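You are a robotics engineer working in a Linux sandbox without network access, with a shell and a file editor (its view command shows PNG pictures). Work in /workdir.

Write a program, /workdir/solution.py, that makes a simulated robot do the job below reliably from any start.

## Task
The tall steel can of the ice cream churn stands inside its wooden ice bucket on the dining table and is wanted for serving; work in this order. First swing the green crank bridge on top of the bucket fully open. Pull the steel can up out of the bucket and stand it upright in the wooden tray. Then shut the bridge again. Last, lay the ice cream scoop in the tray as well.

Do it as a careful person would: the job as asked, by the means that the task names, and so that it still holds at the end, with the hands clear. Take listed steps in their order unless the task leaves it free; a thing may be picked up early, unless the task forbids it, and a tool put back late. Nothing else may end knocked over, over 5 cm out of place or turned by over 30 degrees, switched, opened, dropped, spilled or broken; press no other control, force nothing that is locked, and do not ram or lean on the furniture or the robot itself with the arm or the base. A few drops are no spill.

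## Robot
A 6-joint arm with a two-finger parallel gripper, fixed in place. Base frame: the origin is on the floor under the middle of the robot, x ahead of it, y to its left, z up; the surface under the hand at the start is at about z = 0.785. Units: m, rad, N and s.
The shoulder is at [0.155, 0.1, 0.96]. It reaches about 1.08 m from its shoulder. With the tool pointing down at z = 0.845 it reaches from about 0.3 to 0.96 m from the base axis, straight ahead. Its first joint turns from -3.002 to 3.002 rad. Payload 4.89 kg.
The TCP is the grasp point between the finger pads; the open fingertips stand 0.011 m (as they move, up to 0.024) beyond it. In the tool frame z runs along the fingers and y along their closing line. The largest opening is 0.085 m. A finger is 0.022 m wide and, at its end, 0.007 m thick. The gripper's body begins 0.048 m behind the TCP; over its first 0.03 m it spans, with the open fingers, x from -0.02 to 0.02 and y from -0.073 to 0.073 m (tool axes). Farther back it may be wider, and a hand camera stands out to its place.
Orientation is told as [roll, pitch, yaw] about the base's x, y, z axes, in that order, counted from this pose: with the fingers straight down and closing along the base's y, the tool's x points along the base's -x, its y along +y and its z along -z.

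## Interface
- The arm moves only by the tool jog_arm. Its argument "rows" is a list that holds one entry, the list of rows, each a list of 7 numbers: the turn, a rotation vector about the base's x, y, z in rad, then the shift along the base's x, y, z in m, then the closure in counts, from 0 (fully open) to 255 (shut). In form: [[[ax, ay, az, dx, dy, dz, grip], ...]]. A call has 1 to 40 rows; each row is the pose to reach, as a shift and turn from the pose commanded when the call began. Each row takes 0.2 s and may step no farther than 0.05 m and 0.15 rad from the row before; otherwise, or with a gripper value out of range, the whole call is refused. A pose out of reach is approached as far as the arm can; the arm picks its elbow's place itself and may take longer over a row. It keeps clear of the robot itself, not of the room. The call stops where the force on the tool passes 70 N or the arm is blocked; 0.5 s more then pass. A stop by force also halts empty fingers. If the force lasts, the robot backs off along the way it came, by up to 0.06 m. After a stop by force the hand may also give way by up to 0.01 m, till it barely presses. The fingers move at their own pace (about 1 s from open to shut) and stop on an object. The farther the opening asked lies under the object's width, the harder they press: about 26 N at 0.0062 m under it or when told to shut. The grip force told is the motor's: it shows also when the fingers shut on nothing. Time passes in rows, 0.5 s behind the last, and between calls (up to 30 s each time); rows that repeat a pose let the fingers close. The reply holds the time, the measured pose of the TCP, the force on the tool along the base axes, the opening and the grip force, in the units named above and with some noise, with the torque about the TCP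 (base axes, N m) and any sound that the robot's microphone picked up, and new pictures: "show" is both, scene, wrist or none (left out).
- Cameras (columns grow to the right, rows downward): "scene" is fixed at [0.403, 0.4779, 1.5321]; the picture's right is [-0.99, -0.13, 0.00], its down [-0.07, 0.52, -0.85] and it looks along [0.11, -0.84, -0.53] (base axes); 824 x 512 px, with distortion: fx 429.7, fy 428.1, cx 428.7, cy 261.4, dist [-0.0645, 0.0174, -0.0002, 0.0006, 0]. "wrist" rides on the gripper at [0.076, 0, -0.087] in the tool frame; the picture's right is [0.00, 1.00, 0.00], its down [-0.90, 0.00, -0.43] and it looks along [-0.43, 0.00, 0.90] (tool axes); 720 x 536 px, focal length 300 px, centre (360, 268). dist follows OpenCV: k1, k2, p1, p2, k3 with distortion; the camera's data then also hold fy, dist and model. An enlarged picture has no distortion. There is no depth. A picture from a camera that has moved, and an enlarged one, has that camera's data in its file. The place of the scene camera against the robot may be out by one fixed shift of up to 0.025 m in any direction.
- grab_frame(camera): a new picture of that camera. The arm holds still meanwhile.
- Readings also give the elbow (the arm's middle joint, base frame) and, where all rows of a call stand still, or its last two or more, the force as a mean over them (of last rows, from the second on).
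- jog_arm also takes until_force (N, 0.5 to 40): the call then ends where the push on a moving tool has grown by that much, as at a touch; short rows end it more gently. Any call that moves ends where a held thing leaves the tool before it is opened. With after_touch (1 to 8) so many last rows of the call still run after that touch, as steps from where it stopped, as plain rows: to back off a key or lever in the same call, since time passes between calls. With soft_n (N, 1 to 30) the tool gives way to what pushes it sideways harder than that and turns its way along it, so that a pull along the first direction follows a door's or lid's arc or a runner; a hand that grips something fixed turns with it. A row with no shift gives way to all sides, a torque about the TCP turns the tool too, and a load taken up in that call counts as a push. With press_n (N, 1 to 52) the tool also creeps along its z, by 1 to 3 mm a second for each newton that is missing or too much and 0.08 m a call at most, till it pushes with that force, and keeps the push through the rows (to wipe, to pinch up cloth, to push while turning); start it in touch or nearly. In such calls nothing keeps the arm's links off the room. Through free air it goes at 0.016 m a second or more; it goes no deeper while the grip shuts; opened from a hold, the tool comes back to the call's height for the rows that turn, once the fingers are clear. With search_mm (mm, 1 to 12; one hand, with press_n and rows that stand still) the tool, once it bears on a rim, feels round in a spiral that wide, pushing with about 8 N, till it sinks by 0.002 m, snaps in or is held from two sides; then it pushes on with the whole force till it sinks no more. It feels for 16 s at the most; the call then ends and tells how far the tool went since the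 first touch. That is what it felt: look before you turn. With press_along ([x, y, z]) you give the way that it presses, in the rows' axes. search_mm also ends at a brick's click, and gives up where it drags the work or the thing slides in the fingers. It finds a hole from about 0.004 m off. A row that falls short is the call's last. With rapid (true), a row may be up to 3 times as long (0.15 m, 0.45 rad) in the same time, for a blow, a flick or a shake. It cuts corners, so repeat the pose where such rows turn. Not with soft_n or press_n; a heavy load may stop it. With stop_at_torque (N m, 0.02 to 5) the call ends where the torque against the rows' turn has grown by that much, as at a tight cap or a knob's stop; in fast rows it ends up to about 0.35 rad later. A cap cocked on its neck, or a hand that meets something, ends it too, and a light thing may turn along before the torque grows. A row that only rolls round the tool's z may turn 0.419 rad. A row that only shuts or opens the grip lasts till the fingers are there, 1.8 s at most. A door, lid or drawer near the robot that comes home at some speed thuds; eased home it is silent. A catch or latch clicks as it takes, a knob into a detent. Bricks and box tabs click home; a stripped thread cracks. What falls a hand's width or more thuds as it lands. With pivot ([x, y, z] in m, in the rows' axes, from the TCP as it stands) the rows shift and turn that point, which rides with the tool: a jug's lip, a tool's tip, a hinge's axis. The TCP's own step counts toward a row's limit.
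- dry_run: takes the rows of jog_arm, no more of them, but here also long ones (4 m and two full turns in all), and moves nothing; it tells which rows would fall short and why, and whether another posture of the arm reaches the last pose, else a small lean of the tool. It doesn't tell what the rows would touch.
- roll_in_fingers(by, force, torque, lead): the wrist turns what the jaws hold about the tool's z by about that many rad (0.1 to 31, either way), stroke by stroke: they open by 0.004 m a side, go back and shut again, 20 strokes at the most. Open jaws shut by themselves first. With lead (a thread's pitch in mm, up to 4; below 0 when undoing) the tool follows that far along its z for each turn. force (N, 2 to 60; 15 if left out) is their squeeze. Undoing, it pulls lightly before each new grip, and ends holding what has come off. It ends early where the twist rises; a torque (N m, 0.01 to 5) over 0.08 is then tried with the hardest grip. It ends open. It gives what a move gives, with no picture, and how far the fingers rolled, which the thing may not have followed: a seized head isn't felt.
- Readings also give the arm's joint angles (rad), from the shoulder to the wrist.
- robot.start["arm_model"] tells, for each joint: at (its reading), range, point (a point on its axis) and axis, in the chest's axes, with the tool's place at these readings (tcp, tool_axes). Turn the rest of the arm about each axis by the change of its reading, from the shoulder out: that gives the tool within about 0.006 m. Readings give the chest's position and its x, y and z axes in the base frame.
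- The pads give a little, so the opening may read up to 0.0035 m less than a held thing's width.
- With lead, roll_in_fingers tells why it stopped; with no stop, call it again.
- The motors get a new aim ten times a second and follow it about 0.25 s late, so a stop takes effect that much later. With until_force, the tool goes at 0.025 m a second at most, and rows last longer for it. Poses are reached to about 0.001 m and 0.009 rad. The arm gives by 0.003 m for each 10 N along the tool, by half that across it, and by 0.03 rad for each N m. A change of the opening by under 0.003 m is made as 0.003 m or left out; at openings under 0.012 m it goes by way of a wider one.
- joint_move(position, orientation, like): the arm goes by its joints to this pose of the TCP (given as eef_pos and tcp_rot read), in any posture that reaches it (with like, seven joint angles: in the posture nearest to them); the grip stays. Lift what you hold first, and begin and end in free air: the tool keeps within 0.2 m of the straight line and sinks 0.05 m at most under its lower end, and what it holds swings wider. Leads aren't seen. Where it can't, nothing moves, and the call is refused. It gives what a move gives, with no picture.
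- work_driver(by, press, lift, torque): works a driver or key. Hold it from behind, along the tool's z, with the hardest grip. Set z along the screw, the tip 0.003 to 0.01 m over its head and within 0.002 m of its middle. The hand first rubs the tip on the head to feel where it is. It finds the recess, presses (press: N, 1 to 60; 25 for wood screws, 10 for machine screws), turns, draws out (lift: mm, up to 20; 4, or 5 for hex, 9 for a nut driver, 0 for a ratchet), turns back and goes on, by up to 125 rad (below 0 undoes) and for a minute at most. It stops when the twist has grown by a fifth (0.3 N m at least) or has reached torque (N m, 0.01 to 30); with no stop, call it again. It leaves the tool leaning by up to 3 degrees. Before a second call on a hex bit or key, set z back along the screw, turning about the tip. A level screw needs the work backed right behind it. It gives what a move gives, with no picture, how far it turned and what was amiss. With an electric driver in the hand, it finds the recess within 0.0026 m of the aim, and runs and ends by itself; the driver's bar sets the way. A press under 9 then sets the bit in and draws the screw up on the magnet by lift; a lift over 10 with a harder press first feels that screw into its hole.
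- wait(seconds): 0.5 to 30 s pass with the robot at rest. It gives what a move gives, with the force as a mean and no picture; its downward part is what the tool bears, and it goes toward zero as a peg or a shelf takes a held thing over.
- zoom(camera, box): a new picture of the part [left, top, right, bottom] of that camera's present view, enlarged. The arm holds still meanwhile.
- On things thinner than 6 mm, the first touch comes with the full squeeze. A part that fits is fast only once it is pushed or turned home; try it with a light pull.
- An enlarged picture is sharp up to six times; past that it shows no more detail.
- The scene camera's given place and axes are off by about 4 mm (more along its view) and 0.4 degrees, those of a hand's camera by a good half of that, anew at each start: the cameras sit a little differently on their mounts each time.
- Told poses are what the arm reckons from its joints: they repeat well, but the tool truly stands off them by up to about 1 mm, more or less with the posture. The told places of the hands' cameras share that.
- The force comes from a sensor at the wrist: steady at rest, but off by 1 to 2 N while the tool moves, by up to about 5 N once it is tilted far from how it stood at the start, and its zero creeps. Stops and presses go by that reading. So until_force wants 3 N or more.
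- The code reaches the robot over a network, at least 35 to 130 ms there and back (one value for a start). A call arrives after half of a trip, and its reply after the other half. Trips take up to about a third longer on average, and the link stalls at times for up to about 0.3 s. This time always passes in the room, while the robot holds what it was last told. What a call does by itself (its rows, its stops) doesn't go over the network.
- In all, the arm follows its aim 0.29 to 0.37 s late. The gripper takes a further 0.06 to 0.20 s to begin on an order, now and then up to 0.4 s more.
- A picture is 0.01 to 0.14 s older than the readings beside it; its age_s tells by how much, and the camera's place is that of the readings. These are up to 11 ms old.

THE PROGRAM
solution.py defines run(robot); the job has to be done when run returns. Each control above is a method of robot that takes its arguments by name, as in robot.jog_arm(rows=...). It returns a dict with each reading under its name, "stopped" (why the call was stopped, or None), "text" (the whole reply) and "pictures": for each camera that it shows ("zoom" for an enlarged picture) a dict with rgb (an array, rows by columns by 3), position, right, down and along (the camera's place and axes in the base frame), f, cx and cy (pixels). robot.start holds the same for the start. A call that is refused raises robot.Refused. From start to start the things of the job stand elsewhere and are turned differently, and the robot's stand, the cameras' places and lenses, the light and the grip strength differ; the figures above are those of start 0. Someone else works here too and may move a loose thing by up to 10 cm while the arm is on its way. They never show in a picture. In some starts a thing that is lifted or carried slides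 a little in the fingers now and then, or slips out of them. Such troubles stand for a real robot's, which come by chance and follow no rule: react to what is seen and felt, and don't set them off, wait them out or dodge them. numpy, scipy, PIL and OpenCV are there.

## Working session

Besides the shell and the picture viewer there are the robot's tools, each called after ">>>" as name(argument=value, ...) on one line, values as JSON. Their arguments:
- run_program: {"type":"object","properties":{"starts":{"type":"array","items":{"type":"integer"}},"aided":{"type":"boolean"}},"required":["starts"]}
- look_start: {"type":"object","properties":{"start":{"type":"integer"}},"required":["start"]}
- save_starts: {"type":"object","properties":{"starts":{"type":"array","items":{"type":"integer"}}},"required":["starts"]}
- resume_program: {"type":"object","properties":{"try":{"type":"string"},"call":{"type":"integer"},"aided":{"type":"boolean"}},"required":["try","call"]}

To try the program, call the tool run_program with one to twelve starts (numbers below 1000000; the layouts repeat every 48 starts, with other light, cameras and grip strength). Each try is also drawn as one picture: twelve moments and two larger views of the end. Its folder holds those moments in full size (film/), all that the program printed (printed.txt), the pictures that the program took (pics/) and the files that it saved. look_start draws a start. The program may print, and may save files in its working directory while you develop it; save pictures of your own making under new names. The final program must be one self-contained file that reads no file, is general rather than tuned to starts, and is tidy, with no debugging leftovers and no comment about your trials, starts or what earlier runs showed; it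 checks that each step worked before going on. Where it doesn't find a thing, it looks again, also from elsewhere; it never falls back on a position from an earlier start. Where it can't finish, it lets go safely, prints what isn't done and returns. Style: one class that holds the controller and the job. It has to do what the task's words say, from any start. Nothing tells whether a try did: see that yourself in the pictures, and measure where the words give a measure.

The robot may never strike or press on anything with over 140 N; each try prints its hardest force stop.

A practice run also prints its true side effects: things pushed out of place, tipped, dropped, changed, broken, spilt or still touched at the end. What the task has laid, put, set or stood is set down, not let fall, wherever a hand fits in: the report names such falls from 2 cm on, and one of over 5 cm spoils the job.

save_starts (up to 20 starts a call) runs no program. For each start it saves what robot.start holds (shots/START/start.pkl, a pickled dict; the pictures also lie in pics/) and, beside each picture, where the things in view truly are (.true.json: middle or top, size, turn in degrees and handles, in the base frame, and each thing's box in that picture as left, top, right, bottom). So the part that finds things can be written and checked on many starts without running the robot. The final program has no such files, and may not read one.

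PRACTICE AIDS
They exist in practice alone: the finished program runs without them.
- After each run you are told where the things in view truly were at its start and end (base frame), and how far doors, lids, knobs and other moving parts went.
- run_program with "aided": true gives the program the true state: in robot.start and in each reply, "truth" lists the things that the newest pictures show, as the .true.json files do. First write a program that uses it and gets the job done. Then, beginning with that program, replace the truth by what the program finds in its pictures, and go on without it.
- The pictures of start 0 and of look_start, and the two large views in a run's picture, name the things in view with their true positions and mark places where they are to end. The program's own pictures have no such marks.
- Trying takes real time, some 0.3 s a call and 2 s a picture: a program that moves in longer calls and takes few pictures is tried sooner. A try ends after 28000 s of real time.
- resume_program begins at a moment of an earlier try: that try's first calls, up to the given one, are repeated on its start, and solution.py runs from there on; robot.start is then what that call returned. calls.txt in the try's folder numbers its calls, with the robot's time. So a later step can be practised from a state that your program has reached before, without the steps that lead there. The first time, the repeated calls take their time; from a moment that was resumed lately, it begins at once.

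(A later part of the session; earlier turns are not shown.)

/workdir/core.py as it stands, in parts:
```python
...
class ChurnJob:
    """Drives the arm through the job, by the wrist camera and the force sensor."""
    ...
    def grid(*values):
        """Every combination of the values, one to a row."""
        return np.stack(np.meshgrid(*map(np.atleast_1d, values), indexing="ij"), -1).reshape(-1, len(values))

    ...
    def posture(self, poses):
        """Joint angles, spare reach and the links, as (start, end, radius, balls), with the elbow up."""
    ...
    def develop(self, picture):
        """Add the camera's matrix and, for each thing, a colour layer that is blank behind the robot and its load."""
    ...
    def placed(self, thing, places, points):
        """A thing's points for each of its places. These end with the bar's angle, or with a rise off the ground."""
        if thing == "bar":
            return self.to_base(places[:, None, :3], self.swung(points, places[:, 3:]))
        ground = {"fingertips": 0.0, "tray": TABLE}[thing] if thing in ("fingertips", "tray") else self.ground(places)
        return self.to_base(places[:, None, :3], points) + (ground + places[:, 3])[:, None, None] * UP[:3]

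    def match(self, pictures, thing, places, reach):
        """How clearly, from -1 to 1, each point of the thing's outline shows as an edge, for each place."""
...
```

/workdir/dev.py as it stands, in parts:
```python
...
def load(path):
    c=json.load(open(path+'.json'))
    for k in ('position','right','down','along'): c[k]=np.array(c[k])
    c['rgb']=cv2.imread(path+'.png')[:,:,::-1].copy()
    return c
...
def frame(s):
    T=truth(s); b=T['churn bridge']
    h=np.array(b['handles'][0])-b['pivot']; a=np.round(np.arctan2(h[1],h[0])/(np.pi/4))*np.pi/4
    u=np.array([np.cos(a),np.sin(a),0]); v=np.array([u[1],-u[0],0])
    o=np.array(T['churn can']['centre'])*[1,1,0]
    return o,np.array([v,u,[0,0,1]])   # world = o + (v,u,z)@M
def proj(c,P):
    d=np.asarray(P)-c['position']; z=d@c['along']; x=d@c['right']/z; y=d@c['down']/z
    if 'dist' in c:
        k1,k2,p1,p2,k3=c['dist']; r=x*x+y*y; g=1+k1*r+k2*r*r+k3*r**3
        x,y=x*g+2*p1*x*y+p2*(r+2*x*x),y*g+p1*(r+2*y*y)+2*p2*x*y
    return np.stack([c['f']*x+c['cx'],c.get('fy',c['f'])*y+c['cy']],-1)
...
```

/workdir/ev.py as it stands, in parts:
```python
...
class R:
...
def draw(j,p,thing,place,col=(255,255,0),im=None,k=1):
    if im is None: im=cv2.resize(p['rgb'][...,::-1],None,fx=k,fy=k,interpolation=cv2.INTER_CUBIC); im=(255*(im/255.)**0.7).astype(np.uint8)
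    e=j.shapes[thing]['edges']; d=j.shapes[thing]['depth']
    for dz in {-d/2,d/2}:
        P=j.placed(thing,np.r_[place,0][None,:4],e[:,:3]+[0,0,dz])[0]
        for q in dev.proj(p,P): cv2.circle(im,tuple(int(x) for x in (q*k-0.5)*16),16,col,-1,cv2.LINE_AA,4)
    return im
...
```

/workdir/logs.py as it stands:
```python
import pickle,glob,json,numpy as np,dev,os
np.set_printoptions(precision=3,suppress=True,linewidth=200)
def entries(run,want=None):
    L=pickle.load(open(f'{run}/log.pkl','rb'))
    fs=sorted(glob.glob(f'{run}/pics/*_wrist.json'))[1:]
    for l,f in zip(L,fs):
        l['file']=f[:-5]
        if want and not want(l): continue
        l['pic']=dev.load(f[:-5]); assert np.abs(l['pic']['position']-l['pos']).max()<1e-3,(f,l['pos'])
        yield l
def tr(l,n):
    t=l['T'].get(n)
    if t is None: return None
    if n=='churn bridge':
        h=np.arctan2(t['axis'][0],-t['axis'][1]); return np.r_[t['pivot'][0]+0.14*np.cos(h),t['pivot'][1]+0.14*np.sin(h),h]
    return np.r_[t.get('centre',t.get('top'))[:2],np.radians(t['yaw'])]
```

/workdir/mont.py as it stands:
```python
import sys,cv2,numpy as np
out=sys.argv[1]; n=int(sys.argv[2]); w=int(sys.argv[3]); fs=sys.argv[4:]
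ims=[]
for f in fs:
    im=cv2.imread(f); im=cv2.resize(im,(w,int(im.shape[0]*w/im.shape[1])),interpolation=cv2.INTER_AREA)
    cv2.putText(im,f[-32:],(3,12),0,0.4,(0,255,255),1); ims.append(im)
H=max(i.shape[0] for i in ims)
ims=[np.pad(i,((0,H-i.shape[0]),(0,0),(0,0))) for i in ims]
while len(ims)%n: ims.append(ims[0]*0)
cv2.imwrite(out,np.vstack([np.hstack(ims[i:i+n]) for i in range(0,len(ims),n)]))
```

View /workdir/m1.png

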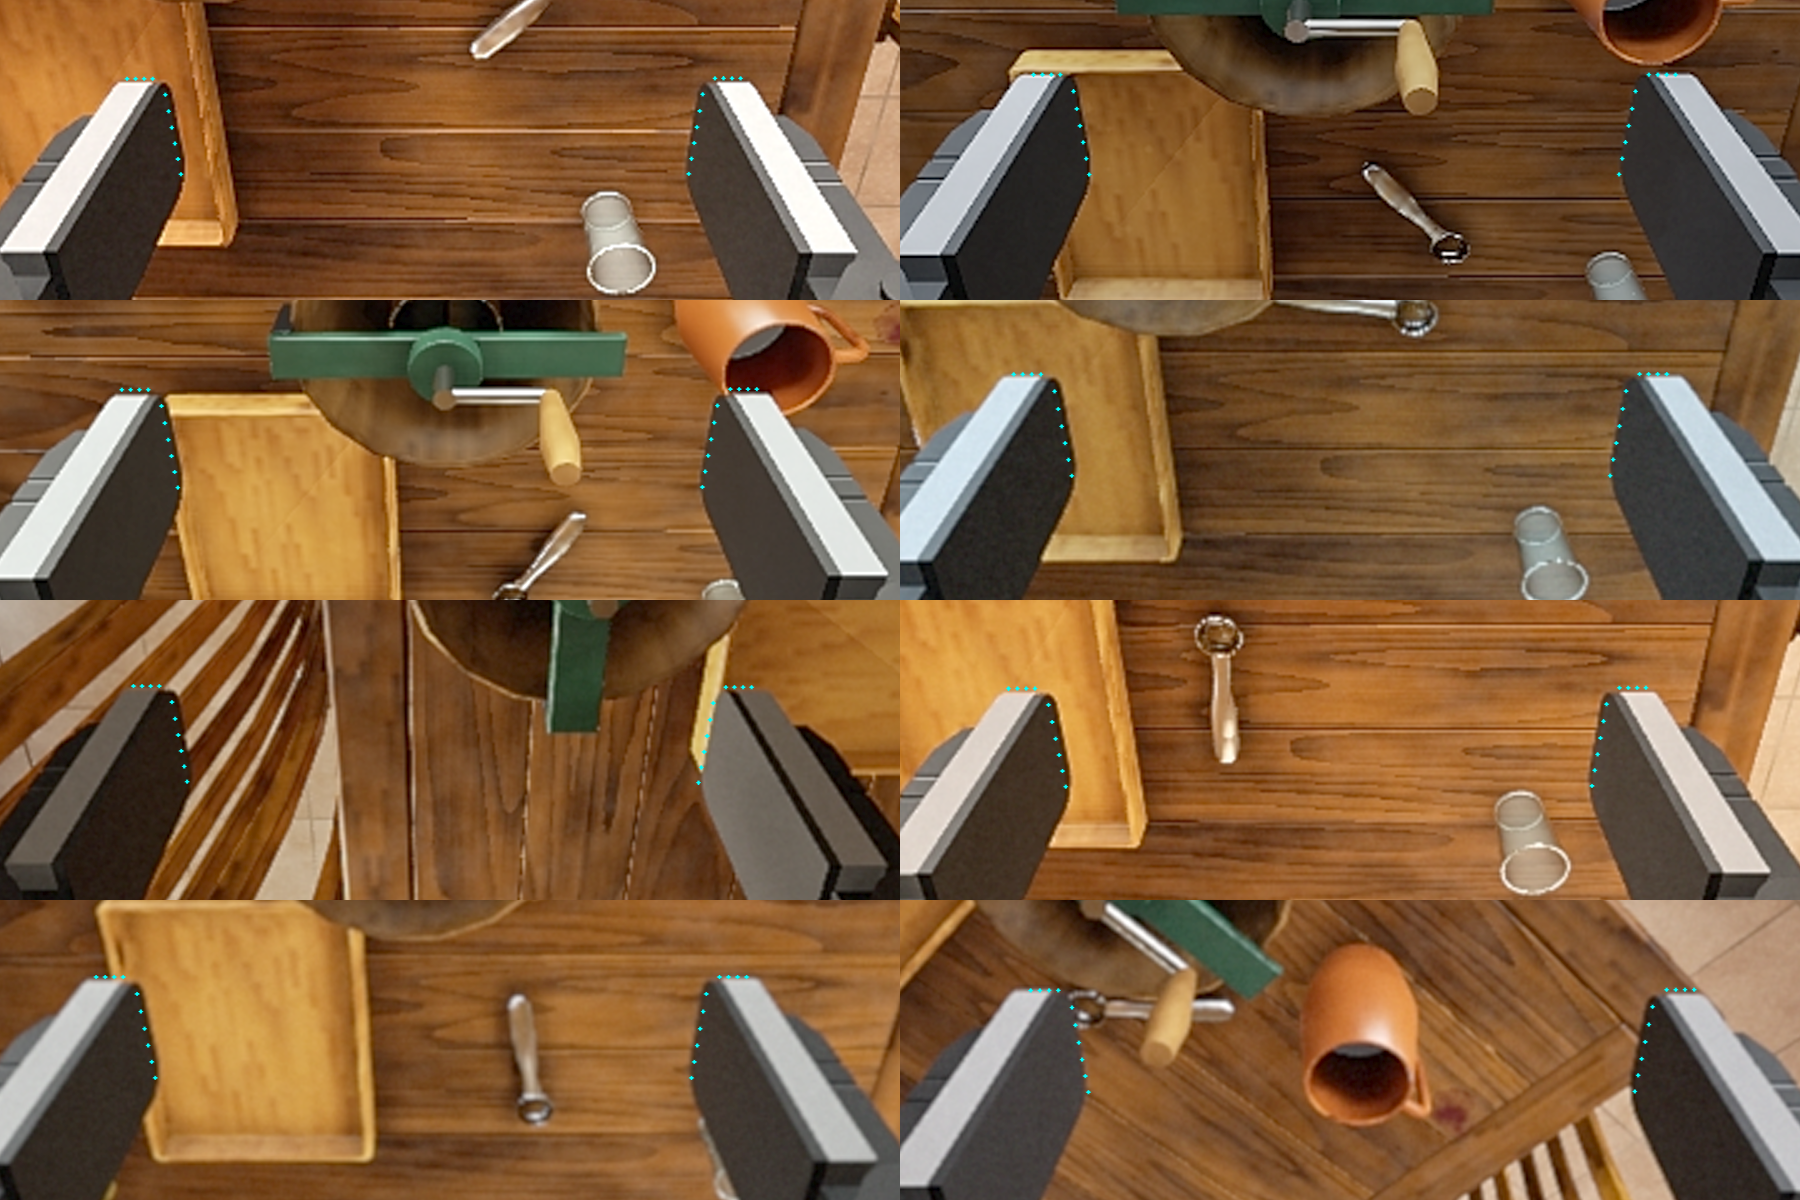

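```bash
cd /workdir && cat > t11.py <<'E'
from ev import *
for st in list(range(50))+[59,60,82]:
    r=R(st); r.start=pickle.load(open(f'shots/{st}/start.pkl','rb')); j=ChurnJob(r); p=j.develop(r.start['pictures']['wrist'])
    o,M=dev.frame(st); t=np.r_[o[:2],np.arctan2(M[1,1],M[1,0]),0]
    P=j.placed('bar',t[None],j.grid(np.r_[0.01:0.1:10j],[-.01,0,.01],0.006))[0]; q=dev.proj(p,P).astype(int).clip(0,[719,535]); ok=np.isfinite(p['blank'][q[:,1],q[:,0]])
    c=np.median(p['rgb'][q[ok,1],q[ok,0]],0) if ok.any() else np.zeros(3)
    h=p['rgb'][-60:,60:180].reshape(-1,3).astype(float); h2=np.median(p['rgb'][-30:,280:440].reshape(-1,3),0)
    w=p['rgb'][-100:][np.isnan(p['blank'][-100:])].astype(float)+8; wb=np.median(np.log(w/w[:,1:2]),0)
    l=np.log((c[1]+8)/(c+8))
    print(st,c,l[[0,2]],'hand',h2,wb[[0,2]],'balanced',(l+wb)[[0,2]])
E
python t11.py; python mont.py m1.png 2 720 shots/82/pics/000_wrist.png shots/34/pics/000_wrist.png
```

```text
0 [36.5 58.  36.5] [0.394 0.394] hand [133. 129. 124.] [ 0.043 -0.047] balanced [0.437 0.347]
1 [38.5 51.  28.5] [0.238 0.48 ] hand [162. 154. 146.] [ 0.062 -0.066] balanced [0.3   0.414]
2 [26. 39. 23.] [0.324 0.416] hand [125. 126. 124.] [ 0.    -0.021] balanced [0.324 0.396]
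3 [36. 54. 33.] [0.343 0.414] hand [61. 61. 58.] [ 0.019 -0.059] balanced [0.362 0.354]
4 [40.  69.  40.5] [0.473 0.462] hand [132. 122. 106.] [ 0.079 -0.147] balanced [0.551 0.316]
5 [20. 38. 27.] [0.496 0.273] hand [ 93. 101. 108.] [-0.066  0.064] balanced [0.43  0.337]
6 [19. 34. 17.] [0.442 0.519] hand [134. 129. 110.] [ 0.045 -0.154] balanced [0.487 0.365]
7 [37.  62.5 42.5] [0.449 0.334] hand [133. 144. 146.] [-0.065  0.   ] balanced [0.384 0.334]
8 [27.5 47.  30. ] [0.438 0.37 ] hand [ 93. 100. 105.] [-0.059  0.026] balanced [0.379 0.396]
9 [33. 50. 30.] [0.347 0.423] hand [123. 124. 125.] [0. 0.] balanced [0.347 0.423]
10 [28.5 51.  33.5] [0.48  0.352] hand [41. 41. 38.] [ 0.    -0.078] balanced [0.48  0.274]
11 [27.  47.  29.5] [0.452 0.383] hand [62. 69. 70.] [-0.073  0.   ] balanced [0.379 0.383]
12 [33.  59.5 37. ] [0.499 0.405] hand [17. 13.  9.] [ 0.174 -0.159] balanced [0.673 0.246]
13 [37.  58.5 36. ] [0.391 0.413] hand [127. 129. 122.] [ 0.    -0.061] balanced [0.391 0.352]
14 [22.  35.5 18.5] [0.372 0.496] hand [127. 131. 122.] [-0.022 -0.072] balanced [0.35  0.424]
15 [40.  61.5 37. ] [0.37  0.435] hand [119. 124. 123.] [-0.021 -0.011] balanced [0.349 0.424]
16 [40.  67.5 46. ] [0.453 0.335] hand [75. 78. 78.] [ 0.    -0.017] balanced [0.453 0.318]
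17 [28. 48. 30.] [0.442 0.388] hand [62. 61. 56.] [ 0.018 -0.083] balanced [0.46  0.305]
18 [33.  64.  42.5] [0.563 0.355] hand [73. 76. 72.] [-0.032 -0.057] balanced [0.531 0.298]
19 [37. 64. 40.] [0.47  0.405] hand [80. 79. 74.] [ 0.035 -0.084] balanced [0.505 0.322]
20 [34.  62.5 42. ] [0.518 0.344] hand [89. 87. 87.] [ 0.034 -0.022] balanced [0.552 0.321]
21 [35.  57.  32.5] [0.413 0.473] hand [158. 151. 136.] [ 0.053 -0.117] balanced [0.466 0.356]
22 [32.  45.5 26. ] [0.291 0.453] hand [101.  99.  94.] [ 0.043 -0.05 ] balanced [0.333 0.403]
23 [59.  88.5 56. ] [0.365 0.411] hand [37. 30. 22.] [ 0.167 -0.201] balanced [0.532 0.21 ]
24 [27.5 48.  32. ] [0.456 0.336] hand [ 96. 112. 121.] [-0.131  0.063] balanced [0.325 0.4  ]
25 [28.5 44.  24.5] [0.354 0.47 ] hand [58. 56. 53.] [ 0.067 -0.074] balanced [0.421 0.396]
26 [25. 41. 26.] [0.395 0.365] hand [125. 121. 118.] [ 0.043 -0.03 ] balanced [0.438 0.335]
27 [28.  42.5 24. ] [0.338 0.456] hand [129. 131. 129.] [ 0.    -0.021] balanced [0.338 0.436]
28 [22.  41.  28.5] [0.491 0.295] hand [69. 75. 81.] [-0.061  0.046] balanced [0.429 0.34 ]
29 [39. 55. 31.] [0.293 0.48 ] hand [71. 69. 64.] [ 0.05  -0.079] balanced [0.343 0.401]
30 [33.  50.5 30. ] [0.355 0.431] hand [44. 45. 43.] [ 0.    -0.057] balanced [0.355 0.374]
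31 [49. 78. 47.] [0.411 0.447] hand [66. 66. 63.] [ 0.036 -0.08 ] balanced [0.448 0.367]
32 [31. 49. 29.] [0.379 0.432] hand [144. 141. 136.] [ 0.026 -0.048] balanced [0.406 0.384]
33 [24. 34. 17.] [0.272 0.519] hand [159. 152. 143.] [ 0.055 -0.066] balanced [0.327 0.453]
34 [21. 34. 19.] [0.37  0.442] hand [37. 37. 33.] [ 0.022 -0.08 ] balanced [0.392 0.362]
35 [21. 35. 19.] [0.394 0.465] hand [8. 5. 3.] [ 0.194 -0.172] balanced [0.588 0.294]
36 [29. 49. 32.] [0.432 0.354] hand [51. 52. 53.] [0.017 0.   ] balanced [0.45  0.354]
37 [38.  55.  31.5] [0.314 0.467] hand [112. 110. 104.] [ 0.026 -0.069] balanced [0.34  0.398]
38 [38.5 61.  36. ] [0.395 0.45 ] hand [138. 144. 141.] [-0.03  -0.028] balanced [0.364 0.422]
39 [47.  60.  32.5] [0.212 0.518] hand [117. 112. 104.] [ 0.072 -0.081] balanced [0.284 0.438]
40 [39.5 66.  44.5] [0.443 0.343] hand [58. 59. 60.] [-0.016  0.   ] balanced [0.427 0.343]
41 [22. 38. 25.] [0.427 0.332] hand [26. 29. 30.] [-0.069  0.028] balanced [0.358 0.36 ]
42 [34.  56.5 35. ] [0.429 0.405] hand [83. 86. 87.] [-0.012 -0.016] balanced [0.417 0.39 ]
43 [24.  45.  26.5] [0.505 0.429] hand [67. 64. 56.] [ 0.053 -0.134] balanced [0.557 0.296]
44 [27.  50.  29.5] [0.505 0.436] hand [149. 148. 138.] [ 0.016 -0.084] balanced [0.521 0.352]
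45 [29.5 44.5 29. ] [0.336 0.35 ] hand [56. 56. 55.] [ 0.016 -0.032] balanced [0.352 0.318]
46 [31.  48.5 29.5] [0.371 0.41 ] hand [67. 70. 68.] [-0.014 -0.032] balanced [0.356 0.378]
47 [34.  55.  34.5] [0.405 0.394] hand [101. 107. 109.] [-0.047  0.   ] balanced [0.358 0.394]
48 [33.5 51.  30. ] [0.352 0.44 ] hand [48. 46. 42.] [ 0.087 -0.093] balanced [0.439 0.347]
49 [35.  51.  33.5] [0.316 0.352] hand [ 99.  99. 101.] [0.012 0.01 ] balanced [0.328 0.362]
59 [30.5 50.  34. ] [0.41  0.323] hand [55. 56. 58.] [0.02 0.  ] balanced [0.43  0.323]
60 [28. 44. 26.] [0.368 0.425] hand [14. 11.  9.] [ 0.147 -0.125] balanced [0.514 0.3  ]
82 [23. 33. 16.] [0.28  0.536] hand [42. 38. 33.] [ 0.108 -0.118] balanced [0.387 0.418]
```

View /workdir/m1.png

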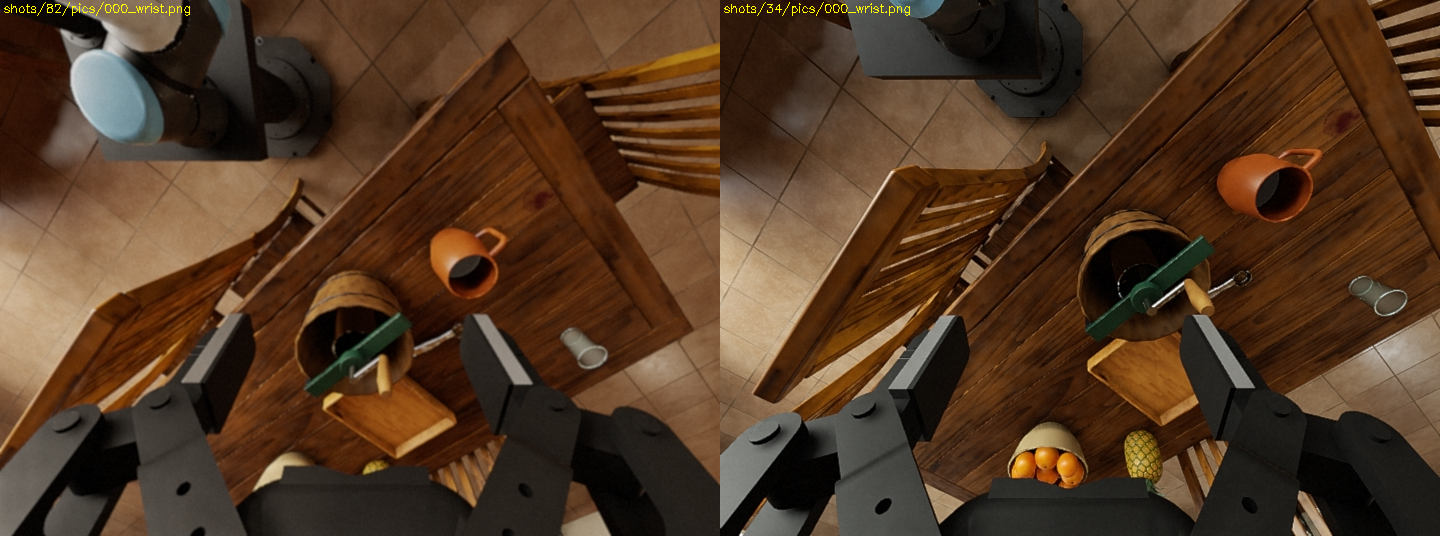

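```bash
cd /workdir && cat > t12.py <<'E'
from ev import *
for st in list(range(50))+[59,60,82]:
    r=R(st); r.start=pickle.load(open(f'shots/{st}/start.pkl','rb')); j=ChurnJob(r)
    q=j.posture(j.pose[None])[0][0]; a=np.delete(r.start['joint angles'],2); o,M=dev.frame(st)
    print(st,j.pose,'shoulder',j.shoulder,'dq %.2f'%np.abs(q-a).max(),a,'churn',o[:2], '%.0f'%np.degrees(np.arctan2(M[1,1],M[1,0])))
E
python t12.py
```

```text
0 [ 0.372 -0.11   1.386  0.     0.     0.   ] shoulder [0.06 0.   0.96] dq 0.00 [-0.756 -0.229  1.094  0.866  1.571 -0.756] churn [ 0.43 -0.3 ] 90
1 [ 0.252 -0.295  1.385  0.     0.002  0.   ] shoulder [ 0.06 -0.    0.96] dq 0.00 [-1.386 -0.18   1.061  0.878  1.571 -1.386] churn [ 0.43 -0.25] 90
2 [ 0.274 -0.275  1.386 -0.002  0.    -0.002] shoulder [ 0.06 -0.    0.96] dq 0.00 [-1.304 -0.188  1.068  0.88   1.569 -1.302] churn [ 0.48 -0.3 ] 90
3 [ 0.387  0.022  1.386 -0.002  0.    -0.001] shoulder [0.06 0.   0.96] dq 0.00 [-0.351 -0.236  1.1    0.866  1.571 -0.351] churn [ 0.43 -0.35] 90
4 [ 0.333 -0.2    1.416  0.     0.     0.   ] shoulder [0.06 0.   0.96] dq 0.00 [-1.04  -0.155  0.935  0.782  1.571 -1.04 ] churn [ 0.43 -0.35] 90
5 [ 0.286 -0.262  1.43   0.    -0.002  0.002] shoulder [0.06 0.   0.96] dq 0.00 [-1.255 -0.106  0.846  0.74   1.573 -1.255] churn [ 0.48 -0.3 ] 90
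6 [ 0.213 -0.444  1.387  0.    -0.001  0.   ] shoulder [0.06 0.   0.96] dq 0.00 [-1.529  0.105  0.789  0.895  1.571 -1.527] churn [ 0.48 -0.3 ] 90
7 [ 0.388 -0.026  1.386 -0.002  0.002  0.   ] shoulder [0.06 0.   0.96] dq 0.00 [-0.501 -0.234  1.098  0.864  1.569 -0.499] churn [ 0.48 -0.25] 90
8 [ 0.32  -0.22   1.386  0.     0.     0.   ] shoulder [0.06 0.   0.96] dq 0.00 [-1.108 -0.208  1.08   0.873  1.571 -1.108] churn [ 0.43 -0.25] 90
9 [ 0.258 -0.398  1.386 -0.002  0.     0.   ] shoulder [ 0.06 -0.    0.96] dq 0.00 [-1.415  0.038  0.864  0.902  1.571 -1.415] churn [ 0.43 -0.3 ] 90
10 [ 0.378  0.085  1.409 -0.005 -0.002  0.002] shoulder [0.06 0.   0.96] dq 0.00 [-0.154 -0.187  0.986  0.798  1.574 -0.15 ] churn [ 0.43 -0.35] 90
11 [ 0.295 -0.252  1.386  0.002  0.002 -0.002] shoulder [ 0.06 -0.    0.96] dq 0.00 [-1.22  -0.197  1.073  0.874  1.569 -1.222] churn [ 0.481 -0.41 ] 45
12 [0.138 0.362 1.385 0.    0.    0.002] shoulder [0.06 0.   0.96] dq 0.00 [ 0.988 -0.138  1.028  0.888  1.569  0.988] churn [0.35 0.43] 180
13 [ 0.172 -0.348  1.442  0.     0.     0.   ] shoulder [0.06 0.   0.96] dq 0.00 [-1.634 -0.03   0.731  0.702  1.571 -1.634] churn [ 0.43 -0.35] 90
14 [ 0.147 -0.488  1.386  0.     0.     0.   ] shoulder [0.06 0.   0.96] dq 0.00 [-1.667  0.178  0.703  0.88   1.571 -1.667] churn [ 0.43 -0.35] 90
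15 [ 0.358 -0.149  1.386  0.     0.     0.   ] shoulder [ 0.06 -0.    0.96] dq 0.00 [-0.876 -0.223  1.091  0.867  1.571 -0.878] churn [ 0.43 -0.25] 90
16 [ 0.298 -0.248  1.386 -0.002  0.    -0.002] shoulder [0.06 0.   0.96] dq 0.00 [-1.208 -0.199  1.075  0.874  1.569 -1.208] churn [ 0.48 -0.25] 90
17 [0.384 0.057 1.386 0.    0.    0.   ] shoulder [0.06 0.   0.96] dq 0.00 [-0.246 -0.234  1.098  0.864  1.571 -0.246] churn [ 0.43 -0.35] 90
18 [0.387 0.013 1.386 0.    0.    0.   ] shoulder [0.06 0.   0.96] dq 0.00 [-0.382 -0.236  1.1    0.864  1.571 -0.382] churn [ 0.43 -0.25] 90
19 [ 0.358 -0.149  1.386  0.     0.     0.   ] shoulder [ 0.06 -0.    0.96] dq 0.00 [-0.876 -0.223  1.091  0.867  1.571 -0.876] churn [ 0.43 -0.35] 90
20 [ 0.215 -0.518  1.386  0.     0.     0.   ] shoulder [0.06 0.   0.96] dq 0.00 [-1.531  0.321  0.51   0.831  1.571 -1.531] churn [ 0.48 -0.3 ] 90
21 [ 0.304 -0.241  1.414  0.    -0.002  0.   ] shoulder [0.06 0.   0.96] dq 0.00 [-1.18  -0.15   0.942  0.794  1.573 -1.18 ] churn [ 0.48 -0.3 ] 90
22 [ 0.377 -0.093  1.386  0.     0.     0.   ] shoulder [ 0.06 -0.    0.96] dq 0.00 [-0.703 -0.23   1.096  0.866  1.571 -0.703] churn [ 0.48 -0.25] 90
23 [0.318 0.223 1.385 0.    0.    0.   ] shoulder [ 0.06 -0.    0.96] dq 0.00 [ 0.307 -0.206  1.079  0.873  1.571  0.307] churn [0.35 0.43] 180
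24 [ 0.329 -0.206  1.411 -0.002  0.     0.   ] shoulder [0.06 0.   0.96] dq 0.00 [-1.061 -0.164  0.96   0.796  1.571 -1.059] churn [ 0.43 -0.35] 90
25 [ 0.386 -0.043  1.387 -0.002 -0.003 -0.002] shoulder [0.06 0.   0.96] dq 0.00 [-0.548 -0.234  1.096  0.866  1.573 -0.546] churn [ 0.43 -0.35] 90
26 [ 0.256 -0.399  1.386 -0.002  0.     0.   ] shoulder [ 0.06 -0.    0.96] dq 0.00 [-1.421  0.038  0.862  0.902  1.571 -1.421] churn [ 0.43 -0.25] 90
27 [ 0.37  -0.114  1.43  -0.     0.    -0.002] shoulder [0.06 0.   0.96] dq 0.00 [-0.77  -0.141  0.874  0.735  1.571 -0.77 ] churn [ 0.43 -0.25] 90
28 [ 0.371  0.116  1.415 -0.     0.     0.001] shoulder [ 0.06 -0.    0.96] dq 0.00 [-0.059 -0.171  0.949  0.778  1.571 -0.059] churn [ 0.43 -0.25] 90
29 [ 0.388 -0.003  1.426  0.002 -0.003 -0.002] shoulder [0.06 0.   0.96] dq 0.00 [-0.426 -0.157  0.902  0.747  1.573 -0.428] churn [ 0.43 -0.35] 90
30 [ 0.388 -0.005  1.434 -0.001  0.002 -0.001] shoulder [0.06 0.   0.96] dq 0.00 [-0.438 -0.14   0.857  0.719  1.569 -0.438] churn [ 0.48 -0.25] 90
31 [ 0.319 -0.221  1.386 -0.002  0.002  0.   ] shoulder [0.06 0.   0.96] dq 0.00 [-1.11  -0.208  1.08   0.873  1.571 -1.108] churn [ 0.43 -0.25] 90
32 [ 0.245 -0.301  1.386  0.     0.     0.   ] shoulder [ 0.06 -0.    0.96] dq 0.00 [-1.407 -0.178  1.058  0.88   1.571 -1.408] churn [ 0.43 -0.35] 90
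33 [ 0.168 -0.534  1.386 -0.001 -0.002  0.   ] shoulder [0.06 0.   0.96] dq 0.00 [-1.618  0.34   0.48   0.82   1.571 -1.618] churn [ 0.43 -0.3 ] 90
34 [0.327 0.21  1.418 0.    0.    0.002] shoulder [ 0.06 -0.    0.96] dq 0.00 [ 0.262 -0.148  0.923  0.775  1.569  0.262] churn [0.552 0.339] 135
35 [ 0.202  0.331  1.387 -0.     0.004  0.   ] shoulder [0.06 0.   0.96] dq 0.00 [ 0.782 -0.164  1.045  0.885  1.569  0.784] churn [0.35 0.43] 180
36 [0.373 0.107 1.437 0.    0.    0.   ] shoulder [0.06 0.   0.96] dq 0.00 [-0.087 -0.126  0.838  0.712  1.571 -0.087] churn [ 0.43 -0.3 ] 90
37 [ 0.387 -0.033  1.386  0.     0.     0.   ] shoulder [ 0.06 -0.    0.96] dq 0.00 [-0.52  -0.234  1.098  0.864  1.571 -0.522] churn [ 0.48 -0.2 ] 90
38 [ 0.322 -0.217  1.427 -0.     0.    -0.001] shoulder [0.06 0.   0.96] dq 0.00 [-1.096 -0.127  0.874  0.747  1.571 -1.096] churn [ 0.43 -0.3 ] 90
39 [ 0.381 -0.074  1.386  0.002  0.    -0.002] shoulder [ 0.06 -0.    0.96] dq 0.00 [-0.648 -0.232  1.096  0.866  1.569 -0.649] churn [ 0.43 -0.25] 90
40 [ 0.369  0.117  1.387 -0.     0.    -0.002] shoulder [0.06 0.   0.96] dq 0.00 [-0.056 -0.229  1.093  0.866  1.571 -0.056] churn [0.552 0.339] 135
41 [ 0.257  0.29   1.386  0.     0.    -0.002] shoulder [ 0.06 -0.    0.96] dq 0.00 [ 0.583 -0.183  1.063  0.88   1.571  0.583] churn [0.551 0.34 ] 135
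42 [ 0.318 -0.222  1.428 -0.005  0.002 -0.002] shoulder [0.06 0.   0.96] dq 0.00 [-1.117 -0.122  0.866  0.742  1.569 -1.114] churn [ 0.43 -0.25] 90
43 [ 0.37   0.116  1.385  0.002 -0.004 -0.   ] shoulder [ 0.06 -0.    0.96] dq 0.00 [-0.056 -0.227  1.096  0.867  1.574 -0.058] churn [ 0.43 -0.25] 90
44 [ 0.38  -0.077  1.386 -0.002 -0.002 -0.002] shoulder [ 0.06 -0.    0.96] dq 0.00 [-0.654 -0.232  1.096  0.866  1.571 -0.654] churn [ 0.43 -0.25] 90
45 [ 0.376  0.096  1.386 -0.     0.    -0.002] shoulder [ 0.06 -0.    0.96] dq 0.00 [-0.124 -0.23   1.094  0.866  1.571 -0.124] churn [ 0.43 -0.25] 90
46 [ 0.358 -0.148  1.386 -0.002  0.     0.   ] shoulder [ 0.06 -0.    0.96] dq 0.00 [-0.874 -0.223  1.091  0.867  1.571 -0.873] churn [ 0.43 -0.35] 90
47 [ 0.239 -0.305  1.386 -0.002  0.     0.   ] shoulder [ 0.06 -0.    0.96] dq 0.00 [-1.428 -0.176  1.056  0.88   1.571 -1.428] churn [ 0.43 -0.35] 90
48 [ 0.383 -0.06   1.386  0.     0.     0.   ] shoulder [0.06 0.   0.96] dq 0.00 [-0.604 -0.234  1.098  0.864  1.571 -0.606] churn [ 0.43 -0.3 ] 90
49 [ 0.273 -0.276  1.387 -0.002 -0.002 -0.002] shoulder [0.06 0.   0.96] dq 0.00 [-1.307 -0.19   1.065  0.878  1.571 -1.307] churn [ 0.43 -0.25] 90
59 [ 0.31  -0.233  1.425  0.     0.     0.   ] shoulder [0.06 0.   0.96] dq 0.00 [-1.154 -0.127  0.881  0.754  1.571 -1.154] churn [ 0.481 -0.41 ] 45
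60 [ 0.323  0.215  1.386  0.     0.    -0.002] shoulder [0.06 0.   0.96] dq 0.00 [ 0.279 -0.208  1.08   0.873  1.571  0.281] churn [0.35 0.43] 180
82 [ 0.166  0.351  1.413 -0.     0.002  0.   ] shoulder [0.06 0.   0.96] dq 0.00 [ 0.904 -0.098  0.902  0.805  1.571  0.904] churn [0.552 0.339] 135
```

```bash
cd /workdir && cat > t13.py <<'E'
from ev import *
st=82
r=R(st); r.start=pickle.load(open(f'shots/{st}/start.pkl','rb')); j=ChurnJob(r); p=j.develop(r.start['pictures']['wrist'])
o,M=dev.frame(st); t=np.r_[o[:2],np.arctan2(M[1,1],M[1,0]),0]
for reach in (0.015,0.008,0.005,0.002): print(reach,j.match([p],'bar',t[None],reach)[0])
im=draw(j,p,'bar',t); L=np.nan_to_num(p['bar'],nan=0.3)
cv2.imwrite('m1.png',cv2.resize(np.hstack([im[250:450,250:470],cv2.cvtColor((L*255).astype(np.uint8),cv2.COLOR_GRAY2BGR)[250:450,250:470]]),None,fx=3,fy=3))
E
python t13.py
```

```text
0.015 [0.905 0.905 0.905 0.905 0.905 0.905 0.905 0.903 0.905 0.905 0.905 0.905 0.905 0.905 0.905 0.905 0.905 0.905 0.905 0.905 0.905 0.905 0.905 0.905 0.905 0.905 0.905 0.905 0.905 0.905 0.905 0.905 0.905
 0.889 0.899 0.905 0.905 0.905 0.905 0.893]
0.008 [0.905 0.905 0.905 0.905 0.905 0.905 0.905 0.833 0.905 0.904 0.905 0.905 0.905 0.858 0.828 0.905 0.905 0.87  0.894 0.889 0.904 0.905 0.905 0.905 0.905 0.905 0.905 0.905 0.905 0.905 0.905 0.905 0.905
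 0.831 0.613 0.905 0.905 0.905 0.905 0.875]
0.005 [0.891 0.905 0.905 0.899 0.905 0.905 0.873 0.279 0.415 0.895 0.864 0.214 0.811 0.799 0.002 0.149 0.374 0.217 0.215 0.342 0.82  0.905 0.905 0.905 0.905 0.905 0.902 0.79  0.905 0.902 0.905 0.905 0.905
 0.883 0.005 0.841 0.803 0.824 0.765 0.645]
0.002 [0.679 0.455 0.588 0.781 0.758 0.    0.062 0.    0.    0.413 0.171 0.    0.    0.555 0.    0.    0.    0.    0.    0.    0.094 0.869 0.874 0.843 0.838 0.852 0.313 0.026 0.758 0.676 0.569 0.715 0.888
 0.811 0.    0.    0.055 0.065 0.    0.026]
```

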